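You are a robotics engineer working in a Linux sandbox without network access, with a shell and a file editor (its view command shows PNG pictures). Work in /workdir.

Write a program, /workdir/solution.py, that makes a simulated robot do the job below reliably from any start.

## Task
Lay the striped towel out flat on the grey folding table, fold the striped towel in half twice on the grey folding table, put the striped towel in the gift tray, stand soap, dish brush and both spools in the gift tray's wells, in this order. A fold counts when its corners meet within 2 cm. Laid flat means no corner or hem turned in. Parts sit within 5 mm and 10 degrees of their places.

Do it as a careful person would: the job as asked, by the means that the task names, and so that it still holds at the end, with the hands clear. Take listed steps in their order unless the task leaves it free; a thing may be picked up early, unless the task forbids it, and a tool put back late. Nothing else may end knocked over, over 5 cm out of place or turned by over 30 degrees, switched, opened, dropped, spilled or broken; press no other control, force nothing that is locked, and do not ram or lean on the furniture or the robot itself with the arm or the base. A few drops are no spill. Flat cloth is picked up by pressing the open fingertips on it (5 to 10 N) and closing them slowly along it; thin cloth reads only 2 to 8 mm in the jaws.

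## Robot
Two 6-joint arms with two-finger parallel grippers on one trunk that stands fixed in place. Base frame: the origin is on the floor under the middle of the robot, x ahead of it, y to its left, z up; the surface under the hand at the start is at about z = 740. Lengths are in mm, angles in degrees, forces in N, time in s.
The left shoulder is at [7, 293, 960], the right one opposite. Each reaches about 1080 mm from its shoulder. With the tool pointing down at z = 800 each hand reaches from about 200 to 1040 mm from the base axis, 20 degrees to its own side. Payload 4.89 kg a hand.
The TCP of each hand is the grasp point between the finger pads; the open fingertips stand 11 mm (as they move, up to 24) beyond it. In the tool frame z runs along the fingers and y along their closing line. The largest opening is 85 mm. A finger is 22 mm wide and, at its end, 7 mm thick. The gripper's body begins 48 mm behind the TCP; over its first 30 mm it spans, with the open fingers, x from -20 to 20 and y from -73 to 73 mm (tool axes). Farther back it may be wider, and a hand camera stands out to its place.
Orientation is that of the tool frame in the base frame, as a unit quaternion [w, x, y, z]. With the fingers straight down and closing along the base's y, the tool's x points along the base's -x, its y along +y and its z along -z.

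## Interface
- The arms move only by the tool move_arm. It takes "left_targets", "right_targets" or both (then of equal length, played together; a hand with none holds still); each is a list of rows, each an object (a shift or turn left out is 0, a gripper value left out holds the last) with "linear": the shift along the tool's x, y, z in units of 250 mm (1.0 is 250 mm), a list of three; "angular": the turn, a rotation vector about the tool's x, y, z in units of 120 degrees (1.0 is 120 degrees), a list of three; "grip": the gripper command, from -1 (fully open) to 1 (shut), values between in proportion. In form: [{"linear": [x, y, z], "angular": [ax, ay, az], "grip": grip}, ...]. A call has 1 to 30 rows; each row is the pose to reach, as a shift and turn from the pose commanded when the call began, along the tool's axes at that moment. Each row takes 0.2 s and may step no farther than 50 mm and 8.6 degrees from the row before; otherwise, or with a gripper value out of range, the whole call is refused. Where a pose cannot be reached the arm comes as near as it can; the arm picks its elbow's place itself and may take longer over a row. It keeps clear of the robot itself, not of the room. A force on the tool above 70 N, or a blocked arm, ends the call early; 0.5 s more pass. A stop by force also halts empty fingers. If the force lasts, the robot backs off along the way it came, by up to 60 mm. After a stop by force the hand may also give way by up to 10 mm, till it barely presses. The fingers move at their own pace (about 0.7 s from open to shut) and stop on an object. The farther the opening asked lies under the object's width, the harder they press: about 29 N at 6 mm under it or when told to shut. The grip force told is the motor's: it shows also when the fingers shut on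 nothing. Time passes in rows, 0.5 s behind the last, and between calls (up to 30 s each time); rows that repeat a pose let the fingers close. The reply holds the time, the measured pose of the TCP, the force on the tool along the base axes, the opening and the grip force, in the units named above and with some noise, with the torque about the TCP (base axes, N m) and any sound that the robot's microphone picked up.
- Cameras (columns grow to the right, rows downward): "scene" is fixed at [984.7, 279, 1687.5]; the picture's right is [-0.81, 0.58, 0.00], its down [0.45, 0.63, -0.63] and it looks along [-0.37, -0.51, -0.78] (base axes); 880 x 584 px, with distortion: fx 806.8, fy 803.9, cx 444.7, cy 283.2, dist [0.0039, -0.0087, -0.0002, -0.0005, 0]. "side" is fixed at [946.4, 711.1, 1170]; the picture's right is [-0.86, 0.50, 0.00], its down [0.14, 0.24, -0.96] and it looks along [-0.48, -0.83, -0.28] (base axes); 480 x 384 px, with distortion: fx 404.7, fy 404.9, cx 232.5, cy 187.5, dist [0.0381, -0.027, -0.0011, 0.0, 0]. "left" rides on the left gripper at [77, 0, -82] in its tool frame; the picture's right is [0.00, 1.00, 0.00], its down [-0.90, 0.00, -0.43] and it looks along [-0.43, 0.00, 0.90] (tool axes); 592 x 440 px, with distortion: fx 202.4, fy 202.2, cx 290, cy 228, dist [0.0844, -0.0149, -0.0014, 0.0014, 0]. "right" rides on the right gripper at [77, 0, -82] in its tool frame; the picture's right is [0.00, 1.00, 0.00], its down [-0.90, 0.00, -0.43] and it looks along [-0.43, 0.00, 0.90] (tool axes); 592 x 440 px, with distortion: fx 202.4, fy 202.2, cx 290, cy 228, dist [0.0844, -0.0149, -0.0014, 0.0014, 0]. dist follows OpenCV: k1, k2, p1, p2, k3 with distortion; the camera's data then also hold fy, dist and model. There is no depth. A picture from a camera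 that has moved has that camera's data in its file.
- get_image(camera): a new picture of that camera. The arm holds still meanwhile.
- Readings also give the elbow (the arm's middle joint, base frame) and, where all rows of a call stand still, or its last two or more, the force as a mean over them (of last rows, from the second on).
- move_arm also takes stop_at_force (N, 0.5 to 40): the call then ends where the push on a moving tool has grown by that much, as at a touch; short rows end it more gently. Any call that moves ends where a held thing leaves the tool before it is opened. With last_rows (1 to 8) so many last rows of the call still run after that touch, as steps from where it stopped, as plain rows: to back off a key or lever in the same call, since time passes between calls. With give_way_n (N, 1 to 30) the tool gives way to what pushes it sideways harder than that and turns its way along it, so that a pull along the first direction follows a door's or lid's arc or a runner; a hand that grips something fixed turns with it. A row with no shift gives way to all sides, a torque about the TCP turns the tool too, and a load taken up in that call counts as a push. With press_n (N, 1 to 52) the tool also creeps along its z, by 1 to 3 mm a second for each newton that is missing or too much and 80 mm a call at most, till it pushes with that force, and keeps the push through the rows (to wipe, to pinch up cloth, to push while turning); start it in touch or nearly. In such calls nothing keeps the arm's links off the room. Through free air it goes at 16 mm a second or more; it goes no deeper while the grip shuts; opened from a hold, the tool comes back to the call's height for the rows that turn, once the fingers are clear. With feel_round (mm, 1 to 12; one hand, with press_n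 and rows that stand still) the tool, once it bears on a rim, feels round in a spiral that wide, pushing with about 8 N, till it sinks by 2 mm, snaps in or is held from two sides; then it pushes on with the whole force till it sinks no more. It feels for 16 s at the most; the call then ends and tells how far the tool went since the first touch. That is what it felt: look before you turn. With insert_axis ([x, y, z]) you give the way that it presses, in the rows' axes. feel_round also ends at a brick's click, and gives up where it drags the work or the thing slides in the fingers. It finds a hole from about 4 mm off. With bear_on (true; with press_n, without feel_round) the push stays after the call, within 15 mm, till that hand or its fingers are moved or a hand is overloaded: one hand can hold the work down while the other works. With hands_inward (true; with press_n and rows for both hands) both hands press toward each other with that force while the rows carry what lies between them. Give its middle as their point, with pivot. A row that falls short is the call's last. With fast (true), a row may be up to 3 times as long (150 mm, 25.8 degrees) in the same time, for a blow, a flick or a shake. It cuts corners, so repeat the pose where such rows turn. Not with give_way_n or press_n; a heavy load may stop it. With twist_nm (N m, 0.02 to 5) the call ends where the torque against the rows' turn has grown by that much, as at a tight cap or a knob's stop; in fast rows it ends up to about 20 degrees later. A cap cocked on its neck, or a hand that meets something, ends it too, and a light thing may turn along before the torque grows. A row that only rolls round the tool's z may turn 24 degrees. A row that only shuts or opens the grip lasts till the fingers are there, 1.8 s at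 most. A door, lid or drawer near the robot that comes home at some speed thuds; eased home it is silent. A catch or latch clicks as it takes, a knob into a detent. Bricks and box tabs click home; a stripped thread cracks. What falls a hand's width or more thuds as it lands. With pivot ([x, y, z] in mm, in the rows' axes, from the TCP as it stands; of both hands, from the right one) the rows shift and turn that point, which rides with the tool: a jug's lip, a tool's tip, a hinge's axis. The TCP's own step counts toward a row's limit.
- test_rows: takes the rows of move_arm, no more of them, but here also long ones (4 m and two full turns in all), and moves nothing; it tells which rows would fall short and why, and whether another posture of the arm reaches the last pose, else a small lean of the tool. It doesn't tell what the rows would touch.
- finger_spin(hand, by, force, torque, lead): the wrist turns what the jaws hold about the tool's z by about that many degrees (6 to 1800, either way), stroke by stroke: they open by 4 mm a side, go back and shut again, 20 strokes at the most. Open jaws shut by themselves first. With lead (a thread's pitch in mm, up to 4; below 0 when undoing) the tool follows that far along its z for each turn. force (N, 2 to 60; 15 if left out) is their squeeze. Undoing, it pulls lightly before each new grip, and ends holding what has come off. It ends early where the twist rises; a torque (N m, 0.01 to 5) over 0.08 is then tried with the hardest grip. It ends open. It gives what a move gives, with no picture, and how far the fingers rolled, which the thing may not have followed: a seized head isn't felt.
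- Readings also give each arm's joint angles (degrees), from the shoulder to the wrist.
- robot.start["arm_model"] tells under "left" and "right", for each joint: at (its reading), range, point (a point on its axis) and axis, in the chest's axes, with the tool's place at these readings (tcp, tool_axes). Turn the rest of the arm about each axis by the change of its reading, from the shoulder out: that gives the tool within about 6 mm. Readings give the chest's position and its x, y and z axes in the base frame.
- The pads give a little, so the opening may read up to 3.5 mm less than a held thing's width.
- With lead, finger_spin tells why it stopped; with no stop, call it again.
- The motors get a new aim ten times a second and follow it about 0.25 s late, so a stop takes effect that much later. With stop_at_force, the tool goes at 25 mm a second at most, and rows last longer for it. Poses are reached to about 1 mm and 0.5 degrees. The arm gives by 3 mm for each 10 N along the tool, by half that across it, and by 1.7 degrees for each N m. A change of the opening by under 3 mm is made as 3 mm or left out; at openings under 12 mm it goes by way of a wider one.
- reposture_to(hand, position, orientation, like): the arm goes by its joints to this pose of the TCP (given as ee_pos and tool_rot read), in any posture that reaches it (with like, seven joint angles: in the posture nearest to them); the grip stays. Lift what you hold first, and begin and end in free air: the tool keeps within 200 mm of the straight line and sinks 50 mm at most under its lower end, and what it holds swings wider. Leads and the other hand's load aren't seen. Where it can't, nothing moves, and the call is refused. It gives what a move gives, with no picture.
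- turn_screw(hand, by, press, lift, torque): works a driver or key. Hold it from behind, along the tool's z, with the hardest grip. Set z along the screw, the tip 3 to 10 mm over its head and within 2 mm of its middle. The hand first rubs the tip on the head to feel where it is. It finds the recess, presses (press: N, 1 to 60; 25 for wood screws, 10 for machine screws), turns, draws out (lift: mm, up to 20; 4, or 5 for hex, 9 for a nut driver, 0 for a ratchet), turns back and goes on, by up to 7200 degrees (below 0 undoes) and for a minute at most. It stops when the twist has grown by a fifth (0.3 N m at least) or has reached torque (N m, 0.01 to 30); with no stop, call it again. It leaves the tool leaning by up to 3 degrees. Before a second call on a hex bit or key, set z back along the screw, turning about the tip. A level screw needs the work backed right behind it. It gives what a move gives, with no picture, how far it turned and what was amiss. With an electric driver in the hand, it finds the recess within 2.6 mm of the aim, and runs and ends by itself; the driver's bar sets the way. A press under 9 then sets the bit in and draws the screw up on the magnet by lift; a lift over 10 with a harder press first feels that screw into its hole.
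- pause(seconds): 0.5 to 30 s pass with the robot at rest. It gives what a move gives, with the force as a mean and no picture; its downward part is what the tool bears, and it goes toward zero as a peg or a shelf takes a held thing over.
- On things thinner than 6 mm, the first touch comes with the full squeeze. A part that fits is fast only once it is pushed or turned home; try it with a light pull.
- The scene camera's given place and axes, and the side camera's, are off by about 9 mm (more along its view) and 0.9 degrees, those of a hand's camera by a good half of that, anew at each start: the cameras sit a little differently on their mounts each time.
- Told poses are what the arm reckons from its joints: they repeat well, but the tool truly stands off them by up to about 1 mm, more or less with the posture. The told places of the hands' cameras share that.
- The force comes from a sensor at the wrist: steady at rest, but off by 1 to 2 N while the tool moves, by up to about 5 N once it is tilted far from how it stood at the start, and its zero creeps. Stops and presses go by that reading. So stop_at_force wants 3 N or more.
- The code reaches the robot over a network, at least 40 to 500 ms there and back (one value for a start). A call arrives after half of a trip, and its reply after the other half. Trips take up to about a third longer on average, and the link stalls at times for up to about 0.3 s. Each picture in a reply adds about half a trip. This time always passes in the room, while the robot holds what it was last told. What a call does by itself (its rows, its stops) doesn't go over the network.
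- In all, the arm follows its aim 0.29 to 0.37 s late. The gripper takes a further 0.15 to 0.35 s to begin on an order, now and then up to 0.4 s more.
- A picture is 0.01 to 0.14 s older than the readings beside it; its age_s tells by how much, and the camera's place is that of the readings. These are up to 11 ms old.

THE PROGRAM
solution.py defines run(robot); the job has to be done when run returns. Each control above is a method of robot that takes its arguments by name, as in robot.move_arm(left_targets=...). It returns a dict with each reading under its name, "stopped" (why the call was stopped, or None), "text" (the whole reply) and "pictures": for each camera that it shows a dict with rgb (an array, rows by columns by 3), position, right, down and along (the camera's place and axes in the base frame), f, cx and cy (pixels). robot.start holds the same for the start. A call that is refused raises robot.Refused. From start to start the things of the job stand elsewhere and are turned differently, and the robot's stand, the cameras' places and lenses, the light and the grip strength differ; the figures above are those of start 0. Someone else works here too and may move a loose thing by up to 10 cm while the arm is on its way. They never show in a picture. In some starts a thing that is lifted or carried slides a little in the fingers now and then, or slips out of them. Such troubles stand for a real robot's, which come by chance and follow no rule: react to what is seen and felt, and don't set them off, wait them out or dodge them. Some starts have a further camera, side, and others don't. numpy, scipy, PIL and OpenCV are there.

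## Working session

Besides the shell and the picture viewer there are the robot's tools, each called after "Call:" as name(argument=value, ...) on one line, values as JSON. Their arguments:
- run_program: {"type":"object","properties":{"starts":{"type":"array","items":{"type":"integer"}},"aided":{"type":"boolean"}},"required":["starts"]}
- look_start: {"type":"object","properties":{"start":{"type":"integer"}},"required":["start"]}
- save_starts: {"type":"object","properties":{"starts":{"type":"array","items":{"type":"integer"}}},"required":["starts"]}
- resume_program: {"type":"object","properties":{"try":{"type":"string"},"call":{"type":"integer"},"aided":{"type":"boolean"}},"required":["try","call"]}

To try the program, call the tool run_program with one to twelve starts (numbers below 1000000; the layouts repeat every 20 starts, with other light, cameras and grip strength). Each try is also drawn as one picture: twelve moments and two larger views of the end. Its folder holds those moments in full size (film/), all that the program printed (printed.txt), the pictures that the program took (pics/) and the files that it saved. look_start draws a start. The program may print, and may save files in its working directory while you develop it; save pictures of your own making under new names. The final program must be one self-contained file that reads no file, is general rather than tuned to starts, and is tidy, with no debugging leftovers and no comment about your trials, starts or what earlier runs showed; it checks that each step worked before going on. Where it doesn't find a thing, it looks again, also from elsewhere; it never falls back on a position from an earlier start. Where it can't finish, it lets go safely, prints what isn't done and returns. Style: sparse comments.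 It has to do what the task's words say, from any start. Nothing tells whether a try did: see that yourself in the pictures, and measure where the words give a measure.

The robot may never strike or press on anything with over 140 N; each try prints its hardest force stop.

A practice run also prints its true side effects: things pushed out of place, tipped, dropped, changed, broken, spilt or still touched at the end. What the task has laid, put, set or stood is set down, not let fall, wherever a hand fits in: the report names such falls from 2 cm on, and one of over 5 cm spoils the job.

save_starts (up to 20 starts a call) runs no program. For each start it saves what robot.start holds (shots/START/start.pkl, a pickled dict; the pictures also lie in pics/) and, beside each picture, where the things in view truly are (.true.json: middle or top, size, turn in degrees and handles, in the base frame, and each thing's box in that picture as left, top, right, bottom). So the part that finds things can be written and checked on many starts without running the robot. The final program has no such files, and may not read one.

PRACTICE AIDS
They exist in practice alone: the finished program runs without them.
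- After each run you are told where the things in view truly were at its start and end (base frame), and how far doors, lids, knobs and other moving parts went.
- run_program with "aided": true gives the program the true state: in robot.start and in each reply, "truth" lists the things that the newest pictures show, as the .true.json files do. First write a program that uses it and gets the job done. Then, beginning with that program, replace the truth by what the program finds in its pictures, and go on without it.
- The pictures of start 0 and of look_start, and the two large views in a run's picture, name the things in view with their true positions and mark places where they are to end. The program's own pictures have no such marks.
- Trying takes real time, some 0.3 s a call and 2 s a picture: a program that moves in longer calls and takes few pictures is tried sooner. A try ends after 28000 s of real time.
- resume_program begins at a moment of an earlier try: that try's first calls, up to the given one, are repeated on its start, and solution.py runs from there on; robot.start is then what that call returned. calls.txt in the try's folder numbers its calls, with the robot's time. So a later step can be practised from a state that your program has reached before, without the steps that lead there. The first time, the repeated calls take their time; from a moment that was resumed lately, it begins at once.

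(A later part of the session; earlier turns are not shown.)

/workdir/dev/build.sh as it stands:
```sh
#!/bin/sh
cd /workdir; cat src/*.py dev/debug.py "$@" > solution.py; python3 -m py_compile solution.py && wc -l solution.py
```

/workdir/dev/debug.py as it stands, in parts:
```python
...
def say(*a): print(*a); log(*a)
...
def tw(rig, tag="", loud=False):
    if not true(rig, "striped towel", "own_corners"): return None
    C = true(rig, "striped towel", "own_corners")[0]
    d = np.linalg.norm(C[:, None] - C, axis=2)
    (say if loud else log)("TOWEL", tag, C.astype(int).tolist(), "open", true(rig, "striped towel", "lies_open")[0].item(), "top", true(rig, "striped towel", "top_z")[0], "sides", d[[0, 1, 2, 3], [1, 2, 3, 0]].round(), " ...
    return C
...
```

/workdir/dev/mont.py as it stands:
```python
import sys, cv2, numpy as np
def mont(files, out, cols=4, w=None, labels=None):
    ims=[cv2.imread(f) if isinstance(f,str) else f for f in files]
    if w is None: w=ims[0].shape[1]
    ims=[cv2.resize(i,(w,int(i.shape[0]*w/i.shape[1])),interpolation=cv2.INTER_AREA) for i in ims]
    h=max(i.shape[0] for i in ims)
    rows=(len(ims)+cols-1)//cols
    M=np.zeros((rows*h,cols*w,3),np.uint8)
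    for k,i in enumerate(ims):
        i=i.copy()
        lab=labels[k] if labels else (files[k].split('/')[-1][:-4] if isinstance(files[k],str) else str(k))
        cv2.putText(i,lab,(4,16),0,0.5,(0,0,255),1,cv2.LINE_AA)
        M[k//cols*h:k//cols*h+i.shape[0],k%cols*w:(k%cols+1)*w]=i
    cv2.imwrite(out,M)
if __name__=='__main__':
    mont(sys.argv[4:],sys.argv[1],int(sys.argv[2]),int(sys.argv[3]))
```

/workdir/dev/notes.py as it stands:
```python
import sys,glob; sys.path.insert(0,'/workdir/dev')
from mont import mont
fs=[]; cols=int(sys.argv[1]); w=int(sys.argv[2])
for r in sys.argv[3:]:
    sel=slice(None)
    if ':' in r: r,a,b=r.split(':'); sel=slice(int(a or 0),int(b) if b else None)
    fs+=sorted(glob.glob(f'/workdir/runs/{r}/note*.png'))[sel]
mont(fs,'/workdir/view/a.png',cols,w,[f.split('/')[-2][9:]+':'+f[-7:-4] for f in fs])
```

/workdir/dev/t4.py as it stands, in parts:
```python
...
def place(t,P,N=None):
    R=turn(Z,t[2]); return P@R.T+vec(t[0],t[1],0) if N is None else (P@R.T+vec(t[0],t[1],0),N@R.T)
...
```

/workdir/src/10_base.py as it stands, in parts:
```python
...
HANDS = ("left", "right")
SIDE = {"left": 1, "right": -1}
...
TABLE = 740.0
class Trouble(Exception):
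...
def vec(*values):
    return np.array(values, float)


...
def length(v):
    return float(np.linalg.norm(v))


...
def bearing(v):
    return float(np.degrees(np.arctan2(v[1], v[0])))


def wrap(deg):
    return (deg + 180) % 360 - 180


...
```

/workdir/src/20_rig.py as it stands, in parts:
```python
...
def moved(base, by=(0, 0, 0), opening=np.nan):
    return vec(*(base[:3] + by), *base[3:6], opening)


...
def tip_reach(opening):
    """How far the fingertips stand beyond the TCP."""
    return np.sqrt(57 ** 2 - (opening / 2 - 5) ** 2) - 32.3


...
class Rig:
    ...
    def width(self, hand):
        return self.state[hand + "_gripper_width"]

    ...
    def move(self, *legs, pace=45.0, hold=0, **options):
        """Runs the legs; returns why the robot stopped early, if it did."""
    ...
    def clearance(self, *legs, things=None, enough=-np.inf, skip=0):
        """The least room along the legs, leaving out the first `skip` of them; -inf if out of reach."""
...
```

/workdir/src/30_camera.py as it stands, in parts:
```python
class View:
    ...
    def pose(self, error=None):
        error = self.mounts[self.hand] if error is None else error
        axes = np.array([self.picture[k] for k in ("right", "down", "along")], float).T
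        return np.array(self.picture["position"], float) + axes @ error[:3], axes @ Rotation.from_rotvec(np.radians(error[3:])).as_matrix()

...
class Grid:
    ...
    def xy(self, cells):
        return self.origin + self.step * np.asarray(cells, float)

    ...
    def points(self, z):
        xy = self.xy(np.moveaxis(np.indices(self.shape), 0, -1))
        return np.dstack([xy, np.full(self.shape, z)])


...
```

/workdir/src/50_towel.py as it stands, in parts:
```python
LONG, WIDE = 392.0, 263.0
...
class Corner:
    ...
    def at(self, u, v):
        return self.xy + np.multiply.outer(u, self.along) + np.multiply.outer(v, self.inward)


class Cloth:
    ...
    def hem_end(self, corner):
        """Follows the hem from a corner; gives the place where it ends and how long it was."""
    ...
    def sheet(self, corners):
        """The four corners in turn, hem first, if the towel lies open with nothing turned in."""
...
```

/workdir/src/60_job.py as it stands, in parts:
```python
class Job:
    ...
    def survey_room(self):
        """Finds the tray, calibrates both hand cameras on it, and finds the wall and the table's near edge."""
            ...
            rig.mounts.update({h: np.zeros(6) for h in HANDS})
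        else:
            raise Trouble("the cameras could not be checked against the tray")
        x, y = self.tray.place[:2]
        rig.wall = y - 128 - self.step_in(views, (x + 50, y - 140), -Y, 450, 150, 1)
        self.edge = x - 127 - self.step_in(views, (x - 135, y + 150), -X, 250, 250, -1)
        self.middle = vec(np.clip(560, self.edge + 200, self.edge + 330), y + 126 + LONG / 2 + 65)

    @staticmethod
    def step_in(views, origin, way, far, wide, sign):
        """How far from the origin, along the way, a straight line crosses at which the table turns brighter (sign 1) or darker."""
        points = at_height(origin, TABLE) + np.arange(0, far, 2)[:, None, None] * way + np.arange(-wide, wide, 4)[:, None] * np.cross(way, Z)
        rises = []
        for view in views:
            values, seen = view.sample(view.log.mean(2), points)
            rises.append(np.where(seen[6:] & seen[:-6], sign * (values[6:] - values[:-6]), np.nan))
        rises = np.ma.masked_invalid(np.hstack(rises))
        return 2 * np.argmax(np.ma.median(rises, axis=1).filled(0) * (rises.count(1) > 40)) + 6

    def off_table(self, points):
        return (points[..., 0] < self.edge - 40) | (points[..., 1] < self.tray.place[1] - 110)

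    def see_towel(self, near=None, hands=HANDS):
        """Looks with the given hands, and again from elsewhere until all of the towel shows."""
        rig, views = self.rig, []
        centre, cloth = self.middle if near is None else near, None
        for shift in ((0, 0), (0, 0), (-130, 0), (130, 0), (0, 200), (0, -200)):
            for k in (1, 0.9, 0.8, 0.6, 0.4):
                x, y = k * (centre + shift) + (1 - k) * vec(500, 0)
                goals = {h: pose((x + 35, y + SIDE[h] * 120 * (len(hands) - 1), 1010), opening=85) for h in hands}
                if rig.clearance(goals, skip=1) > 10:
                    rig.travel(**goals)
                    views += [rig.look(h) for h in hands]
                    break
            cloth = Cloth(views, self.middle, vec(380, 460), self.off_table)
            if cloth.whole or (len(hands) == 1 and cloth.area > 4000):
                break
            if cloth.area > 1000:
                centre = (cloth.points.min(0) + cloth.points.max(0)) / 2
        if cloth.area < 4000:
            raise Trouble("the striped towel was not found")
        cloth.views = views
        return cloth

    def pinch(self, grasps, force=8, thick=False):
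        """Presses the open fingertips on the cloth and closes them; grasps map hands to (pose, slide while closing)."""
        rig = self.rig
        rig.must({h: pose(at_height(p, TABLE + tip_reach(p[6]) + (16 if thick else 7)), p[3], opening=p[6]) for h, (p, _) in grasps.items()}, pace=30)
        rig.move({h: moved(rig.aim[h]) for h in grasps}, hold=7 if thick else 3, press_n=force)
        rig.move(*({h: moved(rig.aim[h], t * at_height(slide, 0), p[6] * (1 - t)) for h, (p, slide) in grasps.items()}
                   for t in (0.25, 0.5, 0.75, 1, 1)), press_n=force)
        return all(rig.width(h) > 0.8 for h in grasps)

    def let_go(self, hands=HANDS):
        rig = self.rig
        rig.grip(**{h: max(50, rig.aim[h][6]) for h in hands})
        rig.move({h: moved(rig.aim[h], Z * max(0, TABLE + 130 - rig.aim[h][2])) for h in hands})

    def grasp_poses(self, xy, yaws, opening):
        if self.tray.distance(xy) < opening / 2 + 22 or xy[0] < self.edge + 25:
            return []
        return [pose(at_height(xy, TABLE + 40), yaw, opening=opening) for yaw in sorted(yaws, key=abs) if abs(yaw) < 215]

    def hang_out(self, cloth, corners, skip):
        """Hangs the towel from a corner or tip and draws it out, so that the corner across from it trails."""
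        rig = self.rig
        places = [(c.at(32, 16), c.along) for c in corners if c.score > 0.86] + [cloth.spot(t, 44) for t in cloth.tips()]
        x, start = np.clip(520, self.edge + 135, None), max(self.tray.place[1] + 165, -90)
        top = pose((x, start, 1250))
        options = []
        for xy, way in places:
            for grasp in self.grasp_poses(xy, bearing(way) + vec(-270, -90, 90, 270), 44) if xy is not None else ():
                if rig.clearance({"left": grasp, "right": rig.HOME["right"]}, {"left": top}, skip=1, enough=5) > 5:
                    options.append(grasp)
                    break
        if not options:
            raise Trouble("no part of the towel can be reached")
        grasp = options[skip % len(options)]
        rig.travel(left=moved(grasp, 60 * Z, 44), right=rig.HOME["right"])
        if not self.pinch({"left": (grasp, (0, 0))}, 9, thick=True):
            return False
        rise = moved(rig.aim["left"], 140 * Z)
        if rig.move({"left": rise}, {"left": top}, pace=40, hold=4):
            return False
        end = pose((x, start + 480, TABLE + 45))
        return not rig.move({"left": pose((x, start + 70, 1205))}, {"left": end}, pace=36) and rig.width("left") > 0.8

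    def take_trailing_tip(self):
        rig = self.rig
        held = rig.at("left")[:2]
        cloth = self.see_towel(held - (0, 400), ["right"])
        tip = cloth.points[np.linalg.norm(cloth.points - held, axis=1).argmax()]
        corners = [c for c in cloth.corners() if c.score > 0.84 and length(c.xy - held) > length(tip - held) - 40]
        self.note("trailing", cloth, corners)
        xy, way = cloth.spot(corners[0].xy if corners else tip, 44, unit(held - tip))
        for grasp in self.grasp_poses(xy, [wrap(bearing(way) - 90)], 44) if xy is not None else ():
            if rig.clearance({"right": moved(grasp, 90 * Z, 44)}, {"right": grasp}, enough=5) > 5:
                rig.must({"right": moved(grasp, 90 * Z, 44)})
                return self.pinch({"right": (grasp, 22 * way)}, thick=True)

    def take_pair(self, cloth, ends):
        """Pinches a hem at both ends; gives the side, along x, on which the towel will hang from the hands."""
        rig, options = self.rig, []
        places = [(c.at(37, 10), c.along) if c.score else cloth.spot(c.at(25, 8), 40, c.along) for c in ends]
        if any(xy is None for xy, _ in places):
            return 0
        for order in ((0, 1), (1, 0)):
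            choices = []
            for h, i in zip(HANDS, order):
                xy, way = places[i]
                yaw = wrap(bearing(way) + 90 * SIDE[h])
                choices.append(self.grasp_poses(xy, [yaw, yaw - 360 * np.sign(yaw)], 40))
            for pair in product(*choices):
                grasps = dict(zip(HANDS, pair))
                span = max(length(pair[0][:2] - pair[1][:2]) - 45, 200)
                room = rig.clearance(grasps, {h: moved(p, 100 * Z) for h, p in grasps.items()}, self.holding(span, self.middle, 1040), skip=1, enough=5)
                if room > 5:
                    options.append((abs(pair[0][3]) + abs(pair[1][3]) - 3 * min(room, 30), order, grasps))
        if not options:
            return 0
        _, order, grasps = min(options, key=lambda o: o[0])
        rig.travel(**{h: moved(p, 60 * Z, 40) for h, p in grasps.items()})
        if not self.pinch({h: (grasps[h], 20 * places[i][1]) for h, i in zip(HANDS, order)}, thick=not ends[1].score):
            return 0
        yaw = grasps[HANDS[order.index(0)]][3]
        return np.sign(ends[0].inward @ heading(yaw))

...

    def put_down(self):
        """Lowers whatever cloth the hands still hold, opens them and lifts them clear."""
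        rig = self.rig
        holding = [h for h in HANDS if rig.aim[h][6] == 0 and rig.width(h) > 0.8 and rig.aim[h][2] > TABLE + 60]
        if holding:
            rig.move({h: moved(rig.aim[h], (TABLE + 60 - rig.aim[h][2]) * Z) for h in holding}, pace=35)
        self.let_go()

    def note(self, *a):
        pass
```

```bash
cd /workdir; python3 - <<'E'
import re
s=open('src/60_job.py').read()
s=s.replace('''        return (points[..., 0] < self.edge - 40) | (points[..., 1] < self.tray.place[1] - 110)''','''        return (points[..., 0] < self.edge - 10) | (points[..., 1] < self.tray.place[1] - 110)''')
s=s.replace('''        end = pose((x, start + 480, TABLE + 45))
        return not rig.move({"left": pose((x, start + 70, 1205))}, {"left": end}, pace=36) and rig.width("left") > 0.8
''','''        path = [{"left": pose((x, start + ahead, z))} for ahead, z in ((15, 1215), (150, 1150), (530, TABLE + 105))]
        return not rig.move(*path, pace=36) and rig.width("left") > 0.8
''')
s=s.replace('''        cloth = self.see_towel(held - (0, 400), ["right"])
        tip = cloth.points[np.linalg.norm(cloth.points - held, axis=1).argmax()]
        corners = [c for c in cloth.corners() if c.score > 0.84 and length(c.xy - held) > length(tip - held) - 40]
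''','''        cloth, beyond = self.see_towel(held - (0, 350), ["right"]), held + (0, 150)
        tip = cloth.points[np.linalg.norm(cloth.points - beyond, axis=1).argmax()]
        corners = [c for c in cloth.corners() if c.score > 0.84 and length(c.xy - beyond) > length(tip - beyond) - 40]
''')
s=s.replace("span = max(length(pair[0][:2] - pair[1][:2]) - 45, 200)","span = length(pair[0][:2] - pair[1][:2]) - 45")
a=s.index("    @staticmethod\n    def holding"); b=s.index("    def put_down")
s=s[:a]+'''    @staticmethod
    def holding(span, xy, z, lean=0):
        return {h: pose((xy[0], xy[1] + SIDE[h] * span / 2, z), 0, (lean, 0)) for h in HANDS}

    def stretch_and_lay(self, side, across=False):
        """Draws the towel taut between the hands and drags it down so that it trails to the given side; gives the span."""
        rig = self.rig
        span = length(rig.at("left")[:2] - rig.at("right")[:2]) - 5
        x, y = self.middle + (0, 30 * across)
        if rig.move({h: moved(rig.aim[h], Z * max(0, TABLE + 125 - rig.aim[h][2])) for h in HANDS}, self.holding(span, (x, y), 1045), pace=36):
            return 0
        if "force" not in str(rig.move(self.holding(480, (x, y), 1045), pace=5, stop_at_force=3.5)) or min(map(rig.width, HANDS)) < 0.8:
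            return 0
        span = rig.at("left")[1] - rig.at("right")[1] - 4
        self.note("span %.0f" % span)
        end = x - side * (WIDE / 2 - 10)
        for run, lean in ((400, 0), (400, -12), (400, -24), (350, -24), (290, -24)):
            path = [self.holding(span, (max(end + side * run * k, 270), y), z, lean * k)
                    for k, z in ((1, 1015), (0.68, 955), (0.12, TABLE + 48), (0, TABLE + 29))]
            if rig.clearance(*path, enough=0) > 0:
                break
        if rig.move(path[0], pace=30, hold=2) or rig.move(*path[1:], pace=30):
            return 0
        rig.move({h: moved(rig.aim[h]) for h in HANDS}, hold=5, press_n=6)
        rig.move(*({h: moved(rig.aim[h], SIDE[h] * w / 2 * Y + (tip_reach(w) - tip_reach(0)) * Z, w) for h in HANDS}
                   for w in (14, 24, 34, 44, 54, 54)), press_n=6)
        return span

    def flatten(self):
        rig, hung, stalls, best = self.rig, 0, 0, 0
        for attempt in range(8):
            cloth = self.see_towel()
            corners = cloth.corners()
            self.note("flatten %d %.2f" % (attempt, cloth.area / LONG / WIDE), cloth, corners)
            ring = cloth.sheet(corners)
            if ring is not None and abs(wrap(2 * bearing(ring[1] - ring[0]) - 180)) < 20:
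                sides = np.linalg.norm(ring - np.roll(ring, -1, 0), axis=1)
                self.note("sheet %s" % sides.round(1))
                if np.all(sides > vec(LONG, WIDE, LONG, WIDE) - 12):
                    return ring
            stalls, best = (0, cloth.area) if cloth.area > 1.04 * best else (stalls + 1, best)
            good = [c for c in corners if c.score > 0.85]
            pairs = [(a.score + b.score + 1, (a, b)) for a, b in combinations(good, 2) if a.hem == b.hem and length(a.xy - b.xy) > 190]
            for corner in good:
                end, run = cloth.hem_end(corner)
                if run > 290:
                    pairs.append((corner.score + run / LONG, (corner, end)))
            side = 0
            for _, ends in sorted(pairs, key=lambda p: -p[0]) if stalls < 2 else ():
                side = self.take_pair(cloth, ends)
                if side or rig.aim["left"][6] == 0:
                    self.note("pair %s %s side %d" % (ends[0].xy, ends[1].xy, side))
                    break
            if side:
                self.stretch_and_lay(side)
            elif rig.aim["left"][6] > 0:
                if self.hang_out(cloth, corners, hung // 2) and self.take_trailing_tip():
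                    self.stretch_and_lay(1, across=True)
                hung, stalls, best = hung + 1, 0, 0
            self.put_down()
        raise Trouble("the towel could not be laid flat")

'''+s[b:]
open('src/60_job.py','w').write(s)
E
cat > dev/e3.py <<'E'
def run(robot):
    job = Job(robot)
    job.survey_room()
    try: job.flatten(); tw(job.rig, "FLAT %.0f" % job.rig.state["clock"], True)
    except Trouble as e: say(e)
E
dev/build.sh dev/e3.py; cat dev/fake.py | head -40
```

```text
898 solution.py
# kinematic stand-in for dry runs
class Fake:
    class Refused(Exception): pass
    def __init__(s, n):
        s.start = pickle.load(open(f'/workdir/shots/{n}/start.pkl', 'rb')); s.s = dict(s.start); s.arms = {h: Arm(s.start, h) for h in HANDS}
    def move_arm(s, **kw):
        st = dict(s.s); st['stopped'] = None
        for h in HANDS:
            rows = kw.get(h + '_targets')
            if not rows: continue
            assert len(rows) <= 30
            p0 = np.array(st[h + '_ee_pos']); R0 = Rotation.from_quat(np.roll(st[h + '_tool_rot'], -1)).as_matrix()
            q = np.array(st[h + '_joint angles'])[Arm.JOINTS]; lp, lR = p0, R0
            for r in rows:
                p = p0 + R0 @ np.array(r['linear']) * 250; R = R0 @ Rotation.from_rotvec(np.radians(r['angular']) * 120).as_matrix()
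                assert length(p - lp) <= 50 and np.degrees(Rotation.from_matrix(lR.T @ R).magnitude()) <= 8.6, (p - lp, np.degrees(Rotation.from_matrix(lR.T @ R).magnitude()))
                lp, lR = p, R
                lean = -unit(R[:2, 2]) * np.degrees(np.arccos(np.clip(-R[2, 2], -1, 1)))
                yaw = bearing((turn((lean[1], -lean[0], 0), length(lean)) @ R)[:, 1]) - 90
                q2 = s.arms[h].solve(pose(p, yaw, lean), q)
                if q2 is None: print('fake: unreachable', h, p, yaw, lean)
                else: q = q2
            st[h + '_ee_pos'] = p; st[h + '_tool_rot'] = np.roll(Rotation.from_matrix(R).as_quat(), 1); st[h + '_joint angles'] = np.insert(q, 2, 0)
            st[h + '_gripper_width'] = max((1 - rows[-1]['grip']) * 42.5, 2.5)
        st['clock'] = st['clock'] + 0.2 * len(rows or kw['left_targets']) + 0.7
        s.s = st
        return st
    def get_image(s, camera): return s.start
```

Call:
run_program(starts=[0,3,4,9,12,13,16,19], aided=true)

```text
start 0: the program ran to its end; ended at 342 s after 169 calls; force stops 0; side effects: none; picture: runs/018_start0/film.png
truly, at the start (base frame, mm): striped towel middle [558.0, -14.0, 760.0], its own corners [[542.0, 93.0, 741.0], [626.0, -5.0, 741.0], [462.0, -39.0, 741.0], [627.0, 32.0, 744.0]], 19% lying open; grey folding table top [688.0, 53.0, 740.0], turned -90.0 degrees; gift tray top [508.0, -312.0, 745.0], turned -90.0 degrees; round soap middle [530.0, -500.0, 757.0], turned -119.0 degrees; dish brush middle [845.0, -483.0, 771.0], turned 74.0 degrees; yarn spool middle [667.0, -540.0, 765.0], turned -45.0 degrees; yarn spool middle [865.0, -356.0, 765.0], turned -21.0 degrees; gift tray middle [542.0, -312.0, 752.0], turned -90.0 degrees
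truly, at the end (base frame, mm): striped towel middle [450.0, 94.0, 751.0], its own corners [[460.0, 105.0, 743.0], [450.0, -105.0, 741.0], [555.0, 32.0, 741.0], [431.0, 268.0, 742.0]], 31% lying open; grey folding table top [688.0, 53.0, 740.0], turned -90.0 degrees; gift tray top [508.0, -312.0, 745.0], turned -90.0 degrees; round soap middle [530.0, -500.0, 757.0], turned -119.0 degrees; dish brush middle [845.0, -483.0, 771.0], turned 74.0 degrees; yarn spool middle [667.0, -540.0, 765.0], turned -45.0 degrees; yarn spool middle [865.0, -356.0, 765.0], turned -21.0 degrees; gift tray middle [542.0, -312.0, 752.0], turned -90.0 degrees; folded baby jumper middle [523.0, 605.0, 802.0], turned -90.0 degrees; folded baby jumper middle [524.0, 601.0, 777.0], turned -89.0 degrees; folded baby jumper middle [528.0, 605.0, 752.0], turned -91.0 degrees
truly, parts that move: right window handle turns from 0 (shut) to 90 (open) degrees: 0 at the start, 0 to 0 on the way, 0 at the end
the towel could not be laid flat

start 3: the program ran to its end; ended at 234 s after 114 calls; force stops 0; side effects: none; picture: runs/018_start3/film.png
truly, at the start (base frame, mm): striped towel middle [665.0, 2.0, 764.0], its own corners [[622.0, 120.0, 741.0], [712.0, 42.0, 741.0], [582.0, -105.0, 763.0], [713.0, 42.0, 743.0]], 25% lying open; grey folding table top [788.0, 103.0, 740.0], turned -90.0 degrees; gift tray top [608.0, -262.0, 745.0], turned -90.0 degrees; round soap middle [809.0, -458.0, 757.0], turned 72.0 degrees; dish brush middle [586.0, -489.0, 771.0], turned -163.0 degrees; yarn spool middle [507.0, -483.0, 765.0], turned -162.0 degrees; yarn spool middle [728.0, -487.0, 765.0], turned -148.0 degrees; gift tray middle [642.0, -262.0, 752.0],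 turned -90.0 degrees
truly, at the end (base frame, mm): striped towel middle [634.0, 122.0, 742.0], its own corners [[758.0, 324.0, 741.0], [763.0, -56.0, 749.0], [506.0, -82.0, 745.0], [504.0, 313.0, 741.0]], 97% lying open; grey folding table top [788.0, 103.0, 740.0], turned -90.0 degrees; gift tray top [608.0, -262.0, 745.0], turned -90.0 degrees; round soap middle [809.0, -458.0, 757.0], turned 72.0 degrees; dish brush middle [586.0, -489.0, 771.0], turned -163.0 degrees; yarn spool middle [507.0, -483.0, 765.0], turned -162.0 degrees; yarn spool middle [728.0, -487.0, 765.0], turned -148.0 degrees; gift tray middle [642.0, -262.0, 752.0], turned -90.0 degrees
TOWEL FLAT 233 [[758, 324, 741], [763, -56, 749], [506, -82, 745], [504, 313, 741]] open 0.97 top 750.0 sides [380. 258. 395. 254.] diag [478. 451.]

start 4: the program ran to its end; ended at 241 s after 124 calls; force stops 0; side effects: none; picture: runs/018_start4/film.png
truly, at the start (base frame, mm): striped towel middle [488.0, 21.0, 760.0], its own corners [[451.0, 143.0, 741.0], [535.0, 72.0, 741.0], [397.0, -31.0, 762.0], [589.0, 65.0, 741.0]], 27% lying open; grey folding table top [688.0, 103.0, 740.0], turned -90.0 degrees; gift tray top [508.0, -262.0, 745.0], turned -90.0 degrees; round soap middle [761.0, -429.0, 757.0], turned 94.0 degrees; dish brush middle [665.0, -501.0, 771.0], turned 72.0 degrees; yarn spool middle [390.0, -474.0, 765.0], turned 177.0 degrees; yarn spool middle [509.0, -494.0, 765.0], turned 98.0 degrees; gift tray middle [542.0, -262.0, 752.0], turned -90.0 degrees
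truly, at the end (base frame, mm): striped towel middle [564.0, 128.0, 742.0], its own corners [[443.0, 331.0, 742.0], [429.0, -59.0, 741.0], [689.0, -76.0, 742.0], [698.0, 315.0, 749.0]], 98% lying open; grey folding table top [688.0, 103.0, 740.0], turned -90.0 degrees; gift tray top [508.0, -262.0, 745.0], turned -90.0 degrees; round soap middle [761.0, -429.0, 757.0], turned 94.0 degrees; dish brush middle [665.0, -501.0, 771.0], turned 72.0 degrees; yarn spool middle [390.0, -474.0, 765.0], turned 177.0 degrees; yarn spool middle [509.0, -494.0, 765.0], turned 98.0 degrees; gift tray middle [542.0, -262.0, 752.0], turned -90.0 degrees; yellow baby jumper middle [878.0, 479.0, 765.0], its own corners (two of the hem, then the upper outer ends) [[836.0, 550.0, 742.0], [943.0, 369.0, 745.0], [929.0, 508.0, 744.0], [920.0, 507.0, 741.0]], the middle of its top edge [915.0, 536.0, 755.0], 21% lying open
TOWEL FLAT 241 [[443, 331, 742], [429, -59, 741], [689, -76, 742], [698, 315, 749]] open 0.98 top 750.0 sides [390. 261. 391. 256.] diag [476. 461.]

start 9: the program ran to its end; ended at 244 s after 129 calls; force stops 0; side effects: none; picture: runs/018_start9/film.png
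truly, at the start (base frame, mm): striped towel middle [579.0, -21.0, 762.0], its own corners [[502.0, 84.0, 741.0], [603.0, 45.0, 741.0], [506.0, -117.0, 747.0], [662.0, 24.0, 741.0]], 23% lying open; grey folding table top [738.0, 103.0, 740.0], turned -90.0 degrees; gift tray top [558.0, -262.0, 745.0], turned -90.0 degrees; round soap middle [860.0, -472.0, 757.0], turned 157.0 degrees; dish brush middle [774.0, -472.0, 771.0], turned 66.0 degrees; yarn spool middle [621.0, -457.0, 765.0], turned -164.0 degrees; yarn spool middle [425.0, -507.0, 765.0], turned -87.0 degrees; gift tray middle [592.0, -262.0, 752.0], turned -90.0 degrees
truly, at the end (base frame, mm): striped towel middle [591.0, 123.0, 742.0], its own corners [[462.0, 320.0, 746.0], [460.0, -71.0, 741.0], [721.0, -77.0, 743.0], [710.0, 309.0, 741.0]], 99% lying open; grey folding table top [738.0, 103.0, 740.0], turned -90.0 degrees; gift tray top [558.0, -262.0, 745.0], turned -90.0 degrees; round soap middle [860.0, -472.0, 757.0], turned 157.0 degrees; dish brush middle [774.0, -472.0, 771.0], turned 66.0 degrees; yarn spool middle [621.0, -457.0, 765.0], turned -164.0 degrees; yarn spool middle [425.0, -507.0, 765.0], turned -87.0 degrees; gift tray middle [592.0, -262.0, 752.0], turned -90.0 degrees
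TOWEL FLAT 244 [[462, 320, 746], [460, -71, 741], [721, -77, 743], [710, 309, 741]] open 0.99 top 749.0 sides [391. 261. 386. 248.] diag [474. 455.]

start 12: the program ran to its end; ended at 255 s after 132 calls; force stops 0; side effects: none; picture: runs/018_start12/film.png
truly, at the start (base frame, mm): striped towel middle [501.0, -56.0, 761.0], its own corners [[408.0, 29.0, 741.0], [539.0, 2.0, 741.0], [439.0, -143.0, 742.0], [522.0, 18.0, 744.0]], 22% lying open; grey folding table top [738.0, 53.0, 740.0], turned -90.0 degrees; gift tray top [558.0, -312.0, 745.0], turned -90.0 degrees; round soap middle [745.0, -512.0, 757.0], turned -103.0 degrees; dish brush middle [447.0, -489.0, 771.0], turned 93.0 degrees; yarn spool middle [525.0, -550.0, 765.0], turned -8.0 degrees; yarn spool middle [859.0, -541.0, 765.0], turned -146.0 degrees; gift tray middle [592.0, -312.0, 752.0], turned -90.0 degrees
truly, at the end (base frame, mm): striped towel middle [581.0, 82.0, 742.0], its own corners [[703.0, 279.0, 748.0], [718.0, -108.0, 743.0], [455.0, -123.0, 742.0], [441.0, 270.0, 746.0]], 97% lying open; grey folding table top [738.0, 53.0, 740.0], turned -90.0 degrees; gift tray top [558.0, -312.0, 745.0], turned -90.0 degrees; round soap middle [745.0, -512.0, 757.0], turned -103.0 degrees; dish brush middle [447.0, -489.0, 771.0], turned 93.0 degrees; yarn spool middle [525.0, -550.0, 765.0], turned -8.0 degrees; yarn spool middle [859.0, -541.0, 765.0], turned -146.0 degrees; gift tray middle [592.0, -312.0, 752.0], turned -90.0 degrees
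TOWEL FLAT 254 [[703, 279, 748], [718, -108, 743], [455, -123, 742], [441, 270, 746]] open 0.97 top 752.0 sides [387. 263. 393. 262.] diag [472. 469.]

start 13: the program ran to its end; ended at 181 s after 106 calls; force stops 0; side effects: none; picture: runs/018_start13/film.png
truly, at the start (base frame, mm): striped towel middle [611.0, -18.0, 767.0], its own corners [[547.0, 82.0, 741.0], [664.0, 14.0, 741.0], [549.0, -84.0, 741.0], [647.0, 41.0, 747.0]], 18% lying open; grey folding table top [738.0, 3.0, 740.0], turned -90.0 degrees; gift tray top [558.0, -362.0, 745.0], turned -90.0 degrees; round soap middle [837.0, -449.0, 757.0], turned -93.0 degrees; dish brush middle [895.0, -533.0, 771.0], turned 164.0 degrees; yarn spool middle [729.0, -585.0, 765.0], turned -127.0 degrees; yarn spool middle [602.0, -597.0, 765.0], turned 14.0 degrees; gift tray middle [592.0, -362.0, 752.0], turned -90.0 degrees
truly, at the end (base frame, mm): striped towel middle [590.0, 31.0, 742.0], its own corners [[718.0, 209.0, 741.0], [713.0, -160.0, 745.0], [457.0, -168.0, 741.0], [467.0, 225.0, 741.0]], 96% lying open; grey folding table top [738.0, 3.0, 740.0], turned -90.0 degrees; gift tray top [558.0, -362.0, 745.0], turned -90.0 degrees; round soap middle [837.0, -449.0, 757.0], turned -93.0 degrees; dish brush middle [895.0, -533.0, 771.0], turned 164.0 degrees; yarn spool middle [729.0, -585.0, 765.0], turned -127.0 degrees; yarn spool middle [602.0, -597.0, 765.0], turned 14.0 degrees; gift tray middle [592.0, -362.0, 752.0], turned -90.0 degrees
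TOWEL FLAT 180 [[718, 209, 741], [713, -160, 745], [457, -168, 741], [467, 225, 741]] open 0.96 top 752.0 sides [369. 256. 393. 252.] diag [459. 457.]

start 16: the program ran to its end; ended at 348 s after 177 calls; force stops 0; side effects: none; picture: runs/018_start16/film.png
truly, at the start (base frame, mm): striped towel middle [380.0, 97.0, 761.0], its own corners [[328.0, 194.0, 742.0], [419.0, 141.0, 741.0], [303.0, -19.0, 763.0], [408.0, 165.0, 758.0]], 24% lying open; grey folding table top [588.0, 103.0, 740.0], turned -90.0 degrees; gift tray top [408.0, -262.0, 745.0], turned -90.0 degrees; round soap middle [725.0, -488.0, 757.0], turned -135.0 degrees; dish brush middle [344.0, -446.0, 771.0], turned 128.0 degrees; yarn spool middle [679.0, -410.0, 765.0], turned -119.0 degrees; yarn spool middle [515.0, -479.0, 765.0], turned -159.0 degrees; gift tray middle [442.0, -262.0, 752.0], turned -90.0 degrees
truly, at the end (base frame, mm): striped towel middle [563.0, 138.0, 742.0], its own corners [[692.0, -61.0, 747.0], [683.0, 320.0, 741.0], [434.0, 339.0, 741.0], [473.0, 2.0, 741.0]], 96% lying open; grey folding table top [588.0, 103.0, 740.0], turned -90.0 degrees; gift tray top [408.0, -262.0, 745.0], turned -90.0 degrees; round soap middle [725.0, -488.0, 757.0], turned -135.0 degrees; dish brush middle [344.0, -446.0, 771.0], turned 128.0 degrees; yarn spool middle [679.0, -410.0, 765.0], turned -119.0 degrees; yarn spool middle [515.0, -479.0, 765.0], turned -159.0 degrees; yellow baby jumper middle [778.0, 479.0, 765.0], its own corners (two of the hem, then the upper outer ends) [[737.0, 550.0, 742.0], [844.0, 368.0, 745.0], [829.0, 508.0, 744.0], [821.0, 507.0, 741.0]], the middle of its top edge [815.0, 535.0, 755.0], 21% lying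 open; gift tray middle [442.0, -262.0, 752.0], turned -90.0 degrees
the towel could not be laid flat

start 19: the program ran to its end; ended at 179 s after 87 calls; force stops 0; side effects: none; picture: runs/018_start19/film.png
truly, at the start (base frame, mm): striped towel middle [452.0, 37.0, 768.0], its own corners [[454.0, 162.0, 741.0], [524.0, 59.0, 741.0], [373.0, 9.0, 742.0], [501.0, 83.0, 768.0]], 19% lying open; grey folding table top [638.0, 53.0, 740.0], turned -90.0 degrees; gift tray top [458.0, -312.0, 745.0], turned -90.0 degrees; round soap middle [720.0, -322.0, 757.0], turned 5.0 degrees; dish brush middle [431.0, -585.0, 771.0], turned -59.0 degrees; yarn spool middle [496.0, -473.0, 765.0], turned -112.0 degrees; yarn spool middle [581.0, -494.0, 765.0], turned 9.0 degrees; gift tray middle [492.0, -312.0, 752.0], turned -90.0 degrees
truly, at the end (base frame, mm): striped towel middle [562.0, 75.0, 742.0], its own corners [[692.0, 276.0, 742.0], [693.0, -119.0, 743.0], [434.0, -118.0, 741.0], [432.0, 269.0, 741.0]], 97% lying open; grey folding table top [638.0, 53.0, 740.0], turned -90.0 degrees; gift tray top [458.0, -312.0, 745.0], turned -90.0 degrees; round soap middle [720.0, -322.0, 757.0], turned 5.0 degrees; dish brush middle [431.0, -585.0, 771.0], turned -59.0 degrees; yarn spool middle [496.0, -473.0, 765.0], turned -112.0 degrees; yarn spool middle [581.0, -494.0, 765.0], turned 9.0 degrees; gift tray middle [492.0, -312.0, 752.0], turned -90.0 degrees; yellow baby jumper middle [828.0, 429.0, 765.0], its own corners (two of the hem, then the upper outer ends) [[786.0, 500.0, 742.0], [893.0, 319.0, 745.0], [879.0, 458.0, 744.0], [870.0, 457.0, 741.0]], the middle of its top edge [865.0, 486.0, 755.0], 21% lying open
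TOWEL FLAT 178 [[692, 276, 742], [693, -119, 743], [434, -118, 741], [432, 269, 741]] open 0.97 top 752.0 sides [395. 259. 387. 260.] diag [471. 468.]
```

```bash
cd /workdir; for s in 0 3 4 9 12 13 16 19; do echo == $s; grep TOWEL runs/018_start$s/log.txt | sed -E 's/\[\[.*\]\] open/open/; s/TOWEL //' | cut -c1-110 | grep -v "pair" ; done; python3 dev/notes.py 6 300 018_start0 018_start16
```

```text
== 0
31s flatten 0 0.20 open 0.19 top 803.0 sides [129. 167. 180. 105.] diag [154.  37.]
55s trailing open 0.35 top 872.0 sides [280. 109. 283. 149.] diag [368. 177.]
77s flatten 1 0.40 open 0.38 top 798.0 sides [259. 103. 277. 115.] diag [341. 179.]
106s trailing open 0.39 top 857.0 sides [180. 200. 282. 225.] diag [350. 118.]
122s span 364 open 0.2 top 1043.0 sides [328. 193. 307. 196.] diag [366. 173.]
137s flatten 2 0.56 open 0.54 top 766.0 sides [350. 189. 308. 214.] diag [392. 173.]
150s span 229 open 0.22 top 1034.0 sides [277. 201. 276. 128.] diag [374. 228.]
165s flatten 3 0.70 open 0.69 top 767.0 sides [378. 267. 284. 132.] diag [410. 266.]
179s span 229 open 0.19 top 1035.0 sides [289. 205. 270.  79.] diag [347. 244.]
195s flatten 4 0.70 open 0.69 top 775.0 sides [381. 266. 271. 165.] diag [433. 265.]
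209s span 286 open 0.18 top 1041.0 sides [289. 200. 367. 189.] diag [392. 364.]
228s flatten 5 0.98 open 0.96 top 757.0 sides [379. 268. 383. 200.] diag [440. 451.]
242s span 285 open 0.16 top 1035.0 sides [366. 198. 279. 195.] diag [381. 370.]
258s flatten 6 1.00 open 0.98 top 754.0 sides [388. 264. 359. 235.] diag [439. 458.]
258s sheet [378.5 259.7 386.6 267.1] open 0.98 top 754.0 sides [388. 264. 359. 235.] diag [439. 458.]
271s span 273 open 0.13 top 1034.0 sides [374. 246. 271. 193.] diag [386. 384.]
286s flatten 7 0.99 open 0.97 top 758.0 sides [390. 239. 326. 239.] diag [397. 459.]
286s sheet [356.1 262.2 387.2 265.2] open 0.97 top 758.0 sides [390. 239. 326. 239.] diag [397. 459.]
313s trailing open 0.4 top 859.0 sides [208. 148. 284. 164.] diag [151. 361.]
328s span 413 open 0.25 top 1046.0 sides [226. 197. 300. 189.] diag [125. 401.]
== 3
30s flatten 0 0.29 open 0.25 top 820.0 sides [119. 197. 198. 120.] diag [230.   2.]
55s trailing open 0.33 top 880.0 sides [185. 154. 182. 171.] diag [326.  83.]
71s span 335 open 0.18 top 1054.0 sides [271. 214. 330. 176.] diag [383. 139.]
86s flatten 1 0.52 open 0.5 top 771.0 sides [327. 258. 370. 198.] diag [459. 152.]
99s span 272 open 0.16 top 1040.0 sides [207. 194. 281. 199.] diag [377. 121.]
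116s flatten 2 0.50 open 0.49 top 768.0 sides [222. 218. 379. 256.] diag [412. 181.]
145s trailing open 0.36 top 858.0 sides [179.  85. 311. 123.] diag [201. 279.]
160s span 300 open 0.18 top 1033.0 sides [380. 212. 306. 194.] diag [404. 389.]
176s flatten 3 0.87 open 0.82 top 760.0 sides [394. 185. 344. 162.] diag [416. 397.]
189s span 286 open 0.16 top 1034.0 sides [291. 199. 372. 197.] diag [393. 373.]
204s flatten 4 1.00 open 0.96 top 752.0 sides [383. 250. 392. 258.] diag [477. 450.]
204s sheet [391.2 258.  376.9 269.5] open 0.96 top 752.0 sides [383. 250. 392. 258.] diag [477. 450.]
217s span 286 open 0.18 top 1034.0 sides [349. 203. 335. 209.] diag [411. 387.]
233s flatten 5 0.99 open 0.97 top 750.0 sides [380. 258. 395. 254.] diag [478. 451.]
233s sheet [394.7 255.3 382.3 266.7] open 0.97 top 750.0 sides [380. 258. 395. 254.] diag [478. 451.]
FLAT 233 open 0.97 top 750.0 sides [380. 258. 395. 254.] diag [478. 451.]
== 4
33s flatten 0 0.27 open 0.27 top 803.0 sides [110. 173. 216. 159.] diag [183.  54.]
62s trailing open 0.33 top 885.0 sides [279.  94. 284. 142.] diag [360. 193.]
78s span 363 open 0.16 top 1059.0 sides [307. 214. 256. 165.] diag [395. 154.]
96s flatten 1 0.49 open 0.47 top 782.0 sides [342. 207. 345. 195.] diag [441. 176.]
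110s span 271 open 0.17 top 1042.0 sides [318. 167. 317. 216.] diag [373. 358.]
125s flatten 2 0.88 open 0.87 top 767.0 sides [357. 167. 389. 265.] diag [460. 391.]
139s span 272 open 0.21 top 1034.0 sides [354. 129. 298. 197.] diag [385. 338.]
155s flatten 3 0.91 open 0.9 top 763.0 sides [375. 197. 394. 264.] diag [468. 424.]
169s span 271 open 0.19 top 1033.0 sides [333. 155. 275. 200.] diag [376. 322.]
184s flatten 4 0.94 open 0.92 top 761.0 sides [379. 224. 375. 251.] diag [464. 426.]
198s span 286 open 0.17 top 1034.0 sides [287. 206. 369. 187.] diag [388. 369.]
213s flatten 5 1.01 open 0.98 top 752.0 sides [374. 243. 387. 255.] diag [474. 435.]
226s span 286 open 0.19 top 1035.0 sides [354. 177. 311. 207.] diag [392. 373.]
241s flatten 6 1.01 open 0.98 top 750.0 sides [390. 261. 391. 256.] diag [476. 461.]
241s sheet [391.2 263.2 390.4 258.2] open 0.98 top 750.0 sides [390. 261. 391. 256.] diag [476. 461.]
FLAT 241 open 0.98 top 750.0 sides [390. 261. 391. 256.] diag [476. 461.]
== 9
27s flatten 0 0.26 open 0.23 top 812.0 sides [108. 189. 210. 171.] diag [201.  63.]
54s trailing open 0.38 top 857.0 sides [202. 152. 239. 191.] diag [ 58. 384.]
69s span 394 open 0.3 top 1040.0 sides [324. 189. 333. 215.] diag [172. 420.]
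85s flatten 1 0.60 open 0.58 top 760.0 sides [347. 262. 309. 165.] diag [158. 411.]
98s span 268 open 0.23 top 1032.0 sides [295. 227. 161. 173.] diag [119. 382.]
112s flatten 2 0.41 open 0.4 top 771.0 sides [335. 255. 130. 139.] diag [143. 384.]
136s trailing open 0.3 top 859.0 sides [155. 215. 264. 125.] diag [363.  92.]
154s flatten 3 0.36 open 0.33 top 773.0 sides [151. 218. 251. 128.] diag [363.  89.]
182s trailing open 0.29 top 865.0 sides [290.  17. 240.  94.] diag [300. 234.]
196s span 314 open 0.19 top 1038.0 sides [310. 204. 352. 123.] diag [372. 361.]
212s flatten 4 0.70 open 0.66 top 772.0 sides [335. 159. 377.  98.] diag [348. 401.]
224s span 285 open 0.16 top 1035.0 sides [383. 202. 282. 202.] diag [393. 378.]
244s flatten 5 1.01 open 0.99 top 749.0 sides [391. 261. 386. 248.] diag [474. 455.]
244s sheet [390.7 262.4 388.4 262.6] open 0.99 top 749.0 sides [391. 261. 386. 248.] diag [474. 455.]
FLAT 244 open 0.99 top 749.0 sides [391. 261. 386. 248.] diag [474. 455.]
== 12
38s flatten 0 0.22 open 0.22 top 797.0 sides [134. 176. 181. 115.] diag [175.  24.]
62s trailing open 0.31 top 857.0 sides [283.  67. 251. 163.] diag [351. 193.]
76s span 363 open 0.18 top 1031.0 sides [293. 219. 322. 207.] diag [363. 145.]
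91s flatten 1 0.55 open 0.54 top 769.0 sides [324. 265. 363. 246.] diag [413. 129.]
103s span 299 open 0.15 top 1040.0 sides [193. 244. 315. 200.] diag [405. 104.]
121s flatten 2 0.47 open 0.47 top 768.0 sides [214. 248. 389. 251.] diag [429. 163.]
150s trailing open 0.37 top 857.0 sides [328.  74. 305. 157.] diag [397. 232.]
166s span 402 open 0.15 top 1035.0 sides [306. 191. 337. 230.] diag [417. 155.]
183s flatten 3 0.52 open 0.52 top 762.0 sides [310. 247. 379. 238.] diag [432. 146.]
199s span 255 open 0.15 top 1035.0 sides [277. 191. 367. 183.] diag [379. 355.]
219s flatten 4 0.82 open 0.8 top 765.0 sides [348. 268. 383.  93.] diag [378. 413.]
234s span 285 open 0.17 top 1034.0 sides [368. 201. 312. 213.] diag [396. 398.]
254s flatten 5 1.00 open 0.97 top 752.0 sides [387. 263. 393. 262.] diag [472. 469.]
254s sheet [393.1 265.3 387.3 263.4] open 0.97 top 752.0 sides [387. 263. 393. 262.] diag [472. 469.]
FLAT 254 open 0.97 top 752.0 sides [387. 263. 393. 262.] diag [472. 469.]
== 13
28s flatten 0 0.18 open 0.18 top 826.0 sides [135. 151. 159. 108.] diag [166.  32.]
52s trailing open 0.41 top 868.0 sides [262.  68. 168. 153.] diag [314. 114.]
66s span 314 open 0.2 top 1043.0 sides [330. 170. 311. 123.] diag [330. 252.]
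82s flatten 1 0.56 open 0.55 top 766.0 sides [383. 246. 359. 134.] diag [410. 265.]
96s span 300 open 0.2 top 1034.0 sides [312. 203. 377. 187.] diag [414. 373.]
115s flatten 2 0.98 open 0.97 top 751.0 sides [388. 250. 392. 253.] diag [472. 456.]
128s span 286 open 0.16 top 1033.0 sides [371. 194. 292. 203.] diag [391. 376.]
147s flatten 3 1.00 open 0.98 top 753.0 sides [388. 258. 362. 244.] diag [473. 428.]
147s sheet [374.3 264.8 390.  261.3] open 0.98 top 753.0 sides [388. 258. 362. 244.] diag [473. 428.]
161s span 286 open 0.16 top 1032.0 sides [309. 202. 360. 234.] diag [421. 373.]
180s flatten 4 0.98 open 0.96 top 752.0 sides [369. 256. 393. 252.] diag [459. 457.]
180s sheet [392.5 254.7 382.5 260.5] open 0.96 top 752.0 sides [369. 256. 393. 252.] diag [459. 457.]
FLAT 180 open 0.96 top 752.0 sides [369. 256. 393. 252.] diag [459. 457.]
== 16
36s flatten 0 0.24 open 0.24 top 805.0 sides [105. 199. 212.  87.] diag [215.  31.]
62s trailing open 0.4 top 848.0 sides [254. 166. 283. 174.] diag [394. 130.]
78s span 416 open 0.15 top 1031.0 sides [336. 200. 358. 237.] diag [447. 171.]
97s flatten 1 0.56 open 0.55 top 762.0 sides [355. 215. 372. 245.] diag [409. 197.]
112s span 271 open 0.19 top 1036.0 sides [302. 193. 328. 212.] diag [404. 333.]
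132s flatten 2 0.90 open 0.88 top 764.0 sides [379. 261. 339. 167.] diag [444. 381.]
147s span 257 open 0.17 top 1034.0 sides [365. 197. 242. 205.] diag [391. 323.]
163s flatten 3 0.94 open 0.91 top 762.0 sides [385. 260. 267. 231.] diag [440. 360.]
176s span 200 open 0.18 top 1034.0 sides [313. 236. 187. 181.] diag [355. 258.]
192s flatten 4 0.83 open 0.81 top 772.0 sides [357. 242. 243. 198.] diag [417. 298.]
206s span 213 open 0.18 top 1034.0 sides [192. 198. 270. 185.] diag [268. 318.]
226s flatten 5 0.83 open 0.82 top 778.0 sides [320. 254. 273. 211.] diag [412. 333.]
253s trailing open 0.28 top 857.0 sides [168. 189. 291.  89.] diag [300. 118.]
268s span 315 open 0.23 top 1033.0 sides [354. 209. 328.  96.] diag [395. 337.]
286s flatten 6 0.92 open 0.89 top 758.0 sides [381. 257. 374. 139.] diag [467. 369.]
300s span 285 open 0.18 top 1035.0 sides [308. 209. 346. 218.] diag [431. 342.]
318s flatten 7 0.98 open 0.96 top 755.0 sides [379. 254. 338. 224.] diag [475. 379.]
333s span 272 open 0.14 top 1034.0 sides [291. 216. 292. 177.] diag [367. 334.]
== 19
32s flatten 0 0.19 open 0.19 top 826.0 sides [125. 159. 150.  96.] diag [173.  43.]
62s trailing open 0.36 top 863.0 sides [187. 157. 266. 108.] diag [328. 118.]
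77s span 308 open 0.14 top 1040.0 sides [239. 204. 325. 184.] diag [330. 138.]
93s flatten 1 0.52 open 0.51 top 771.0 sides [235. 254. 364. 140.] diag [393. 133.]
122s trailing open 0.35 top 856.0 sides [142.  74. 313. 134.] diag [208. 251.]
137s span 284 open 0.18 top 1038.0 sides [374. 176. 328. 211.] diag [401. 398.]
152s flatten 2 0.78 open 0.76 top 764.0 sides [390. 173. 364. 177.] diag [424. 407.]
164s span 286 open 0.16 top 1034.0 sides [290. 195. 387. 199.] diag [390. 387.]
178s flatten 3 0.99 open 0.97 top 752.0 sides [395. 259. 387. 260.] diag [471. 468.]
178s sheet [388.4 258.7 392.8 262.9] open 0.97 top 752.0 sides [395. 259. 387. 260.] diag [471. 468.]
FLAT 178 open 0.97 top 752.0 sides [395. 259. 387. 260.] diag [471. 468.]
```

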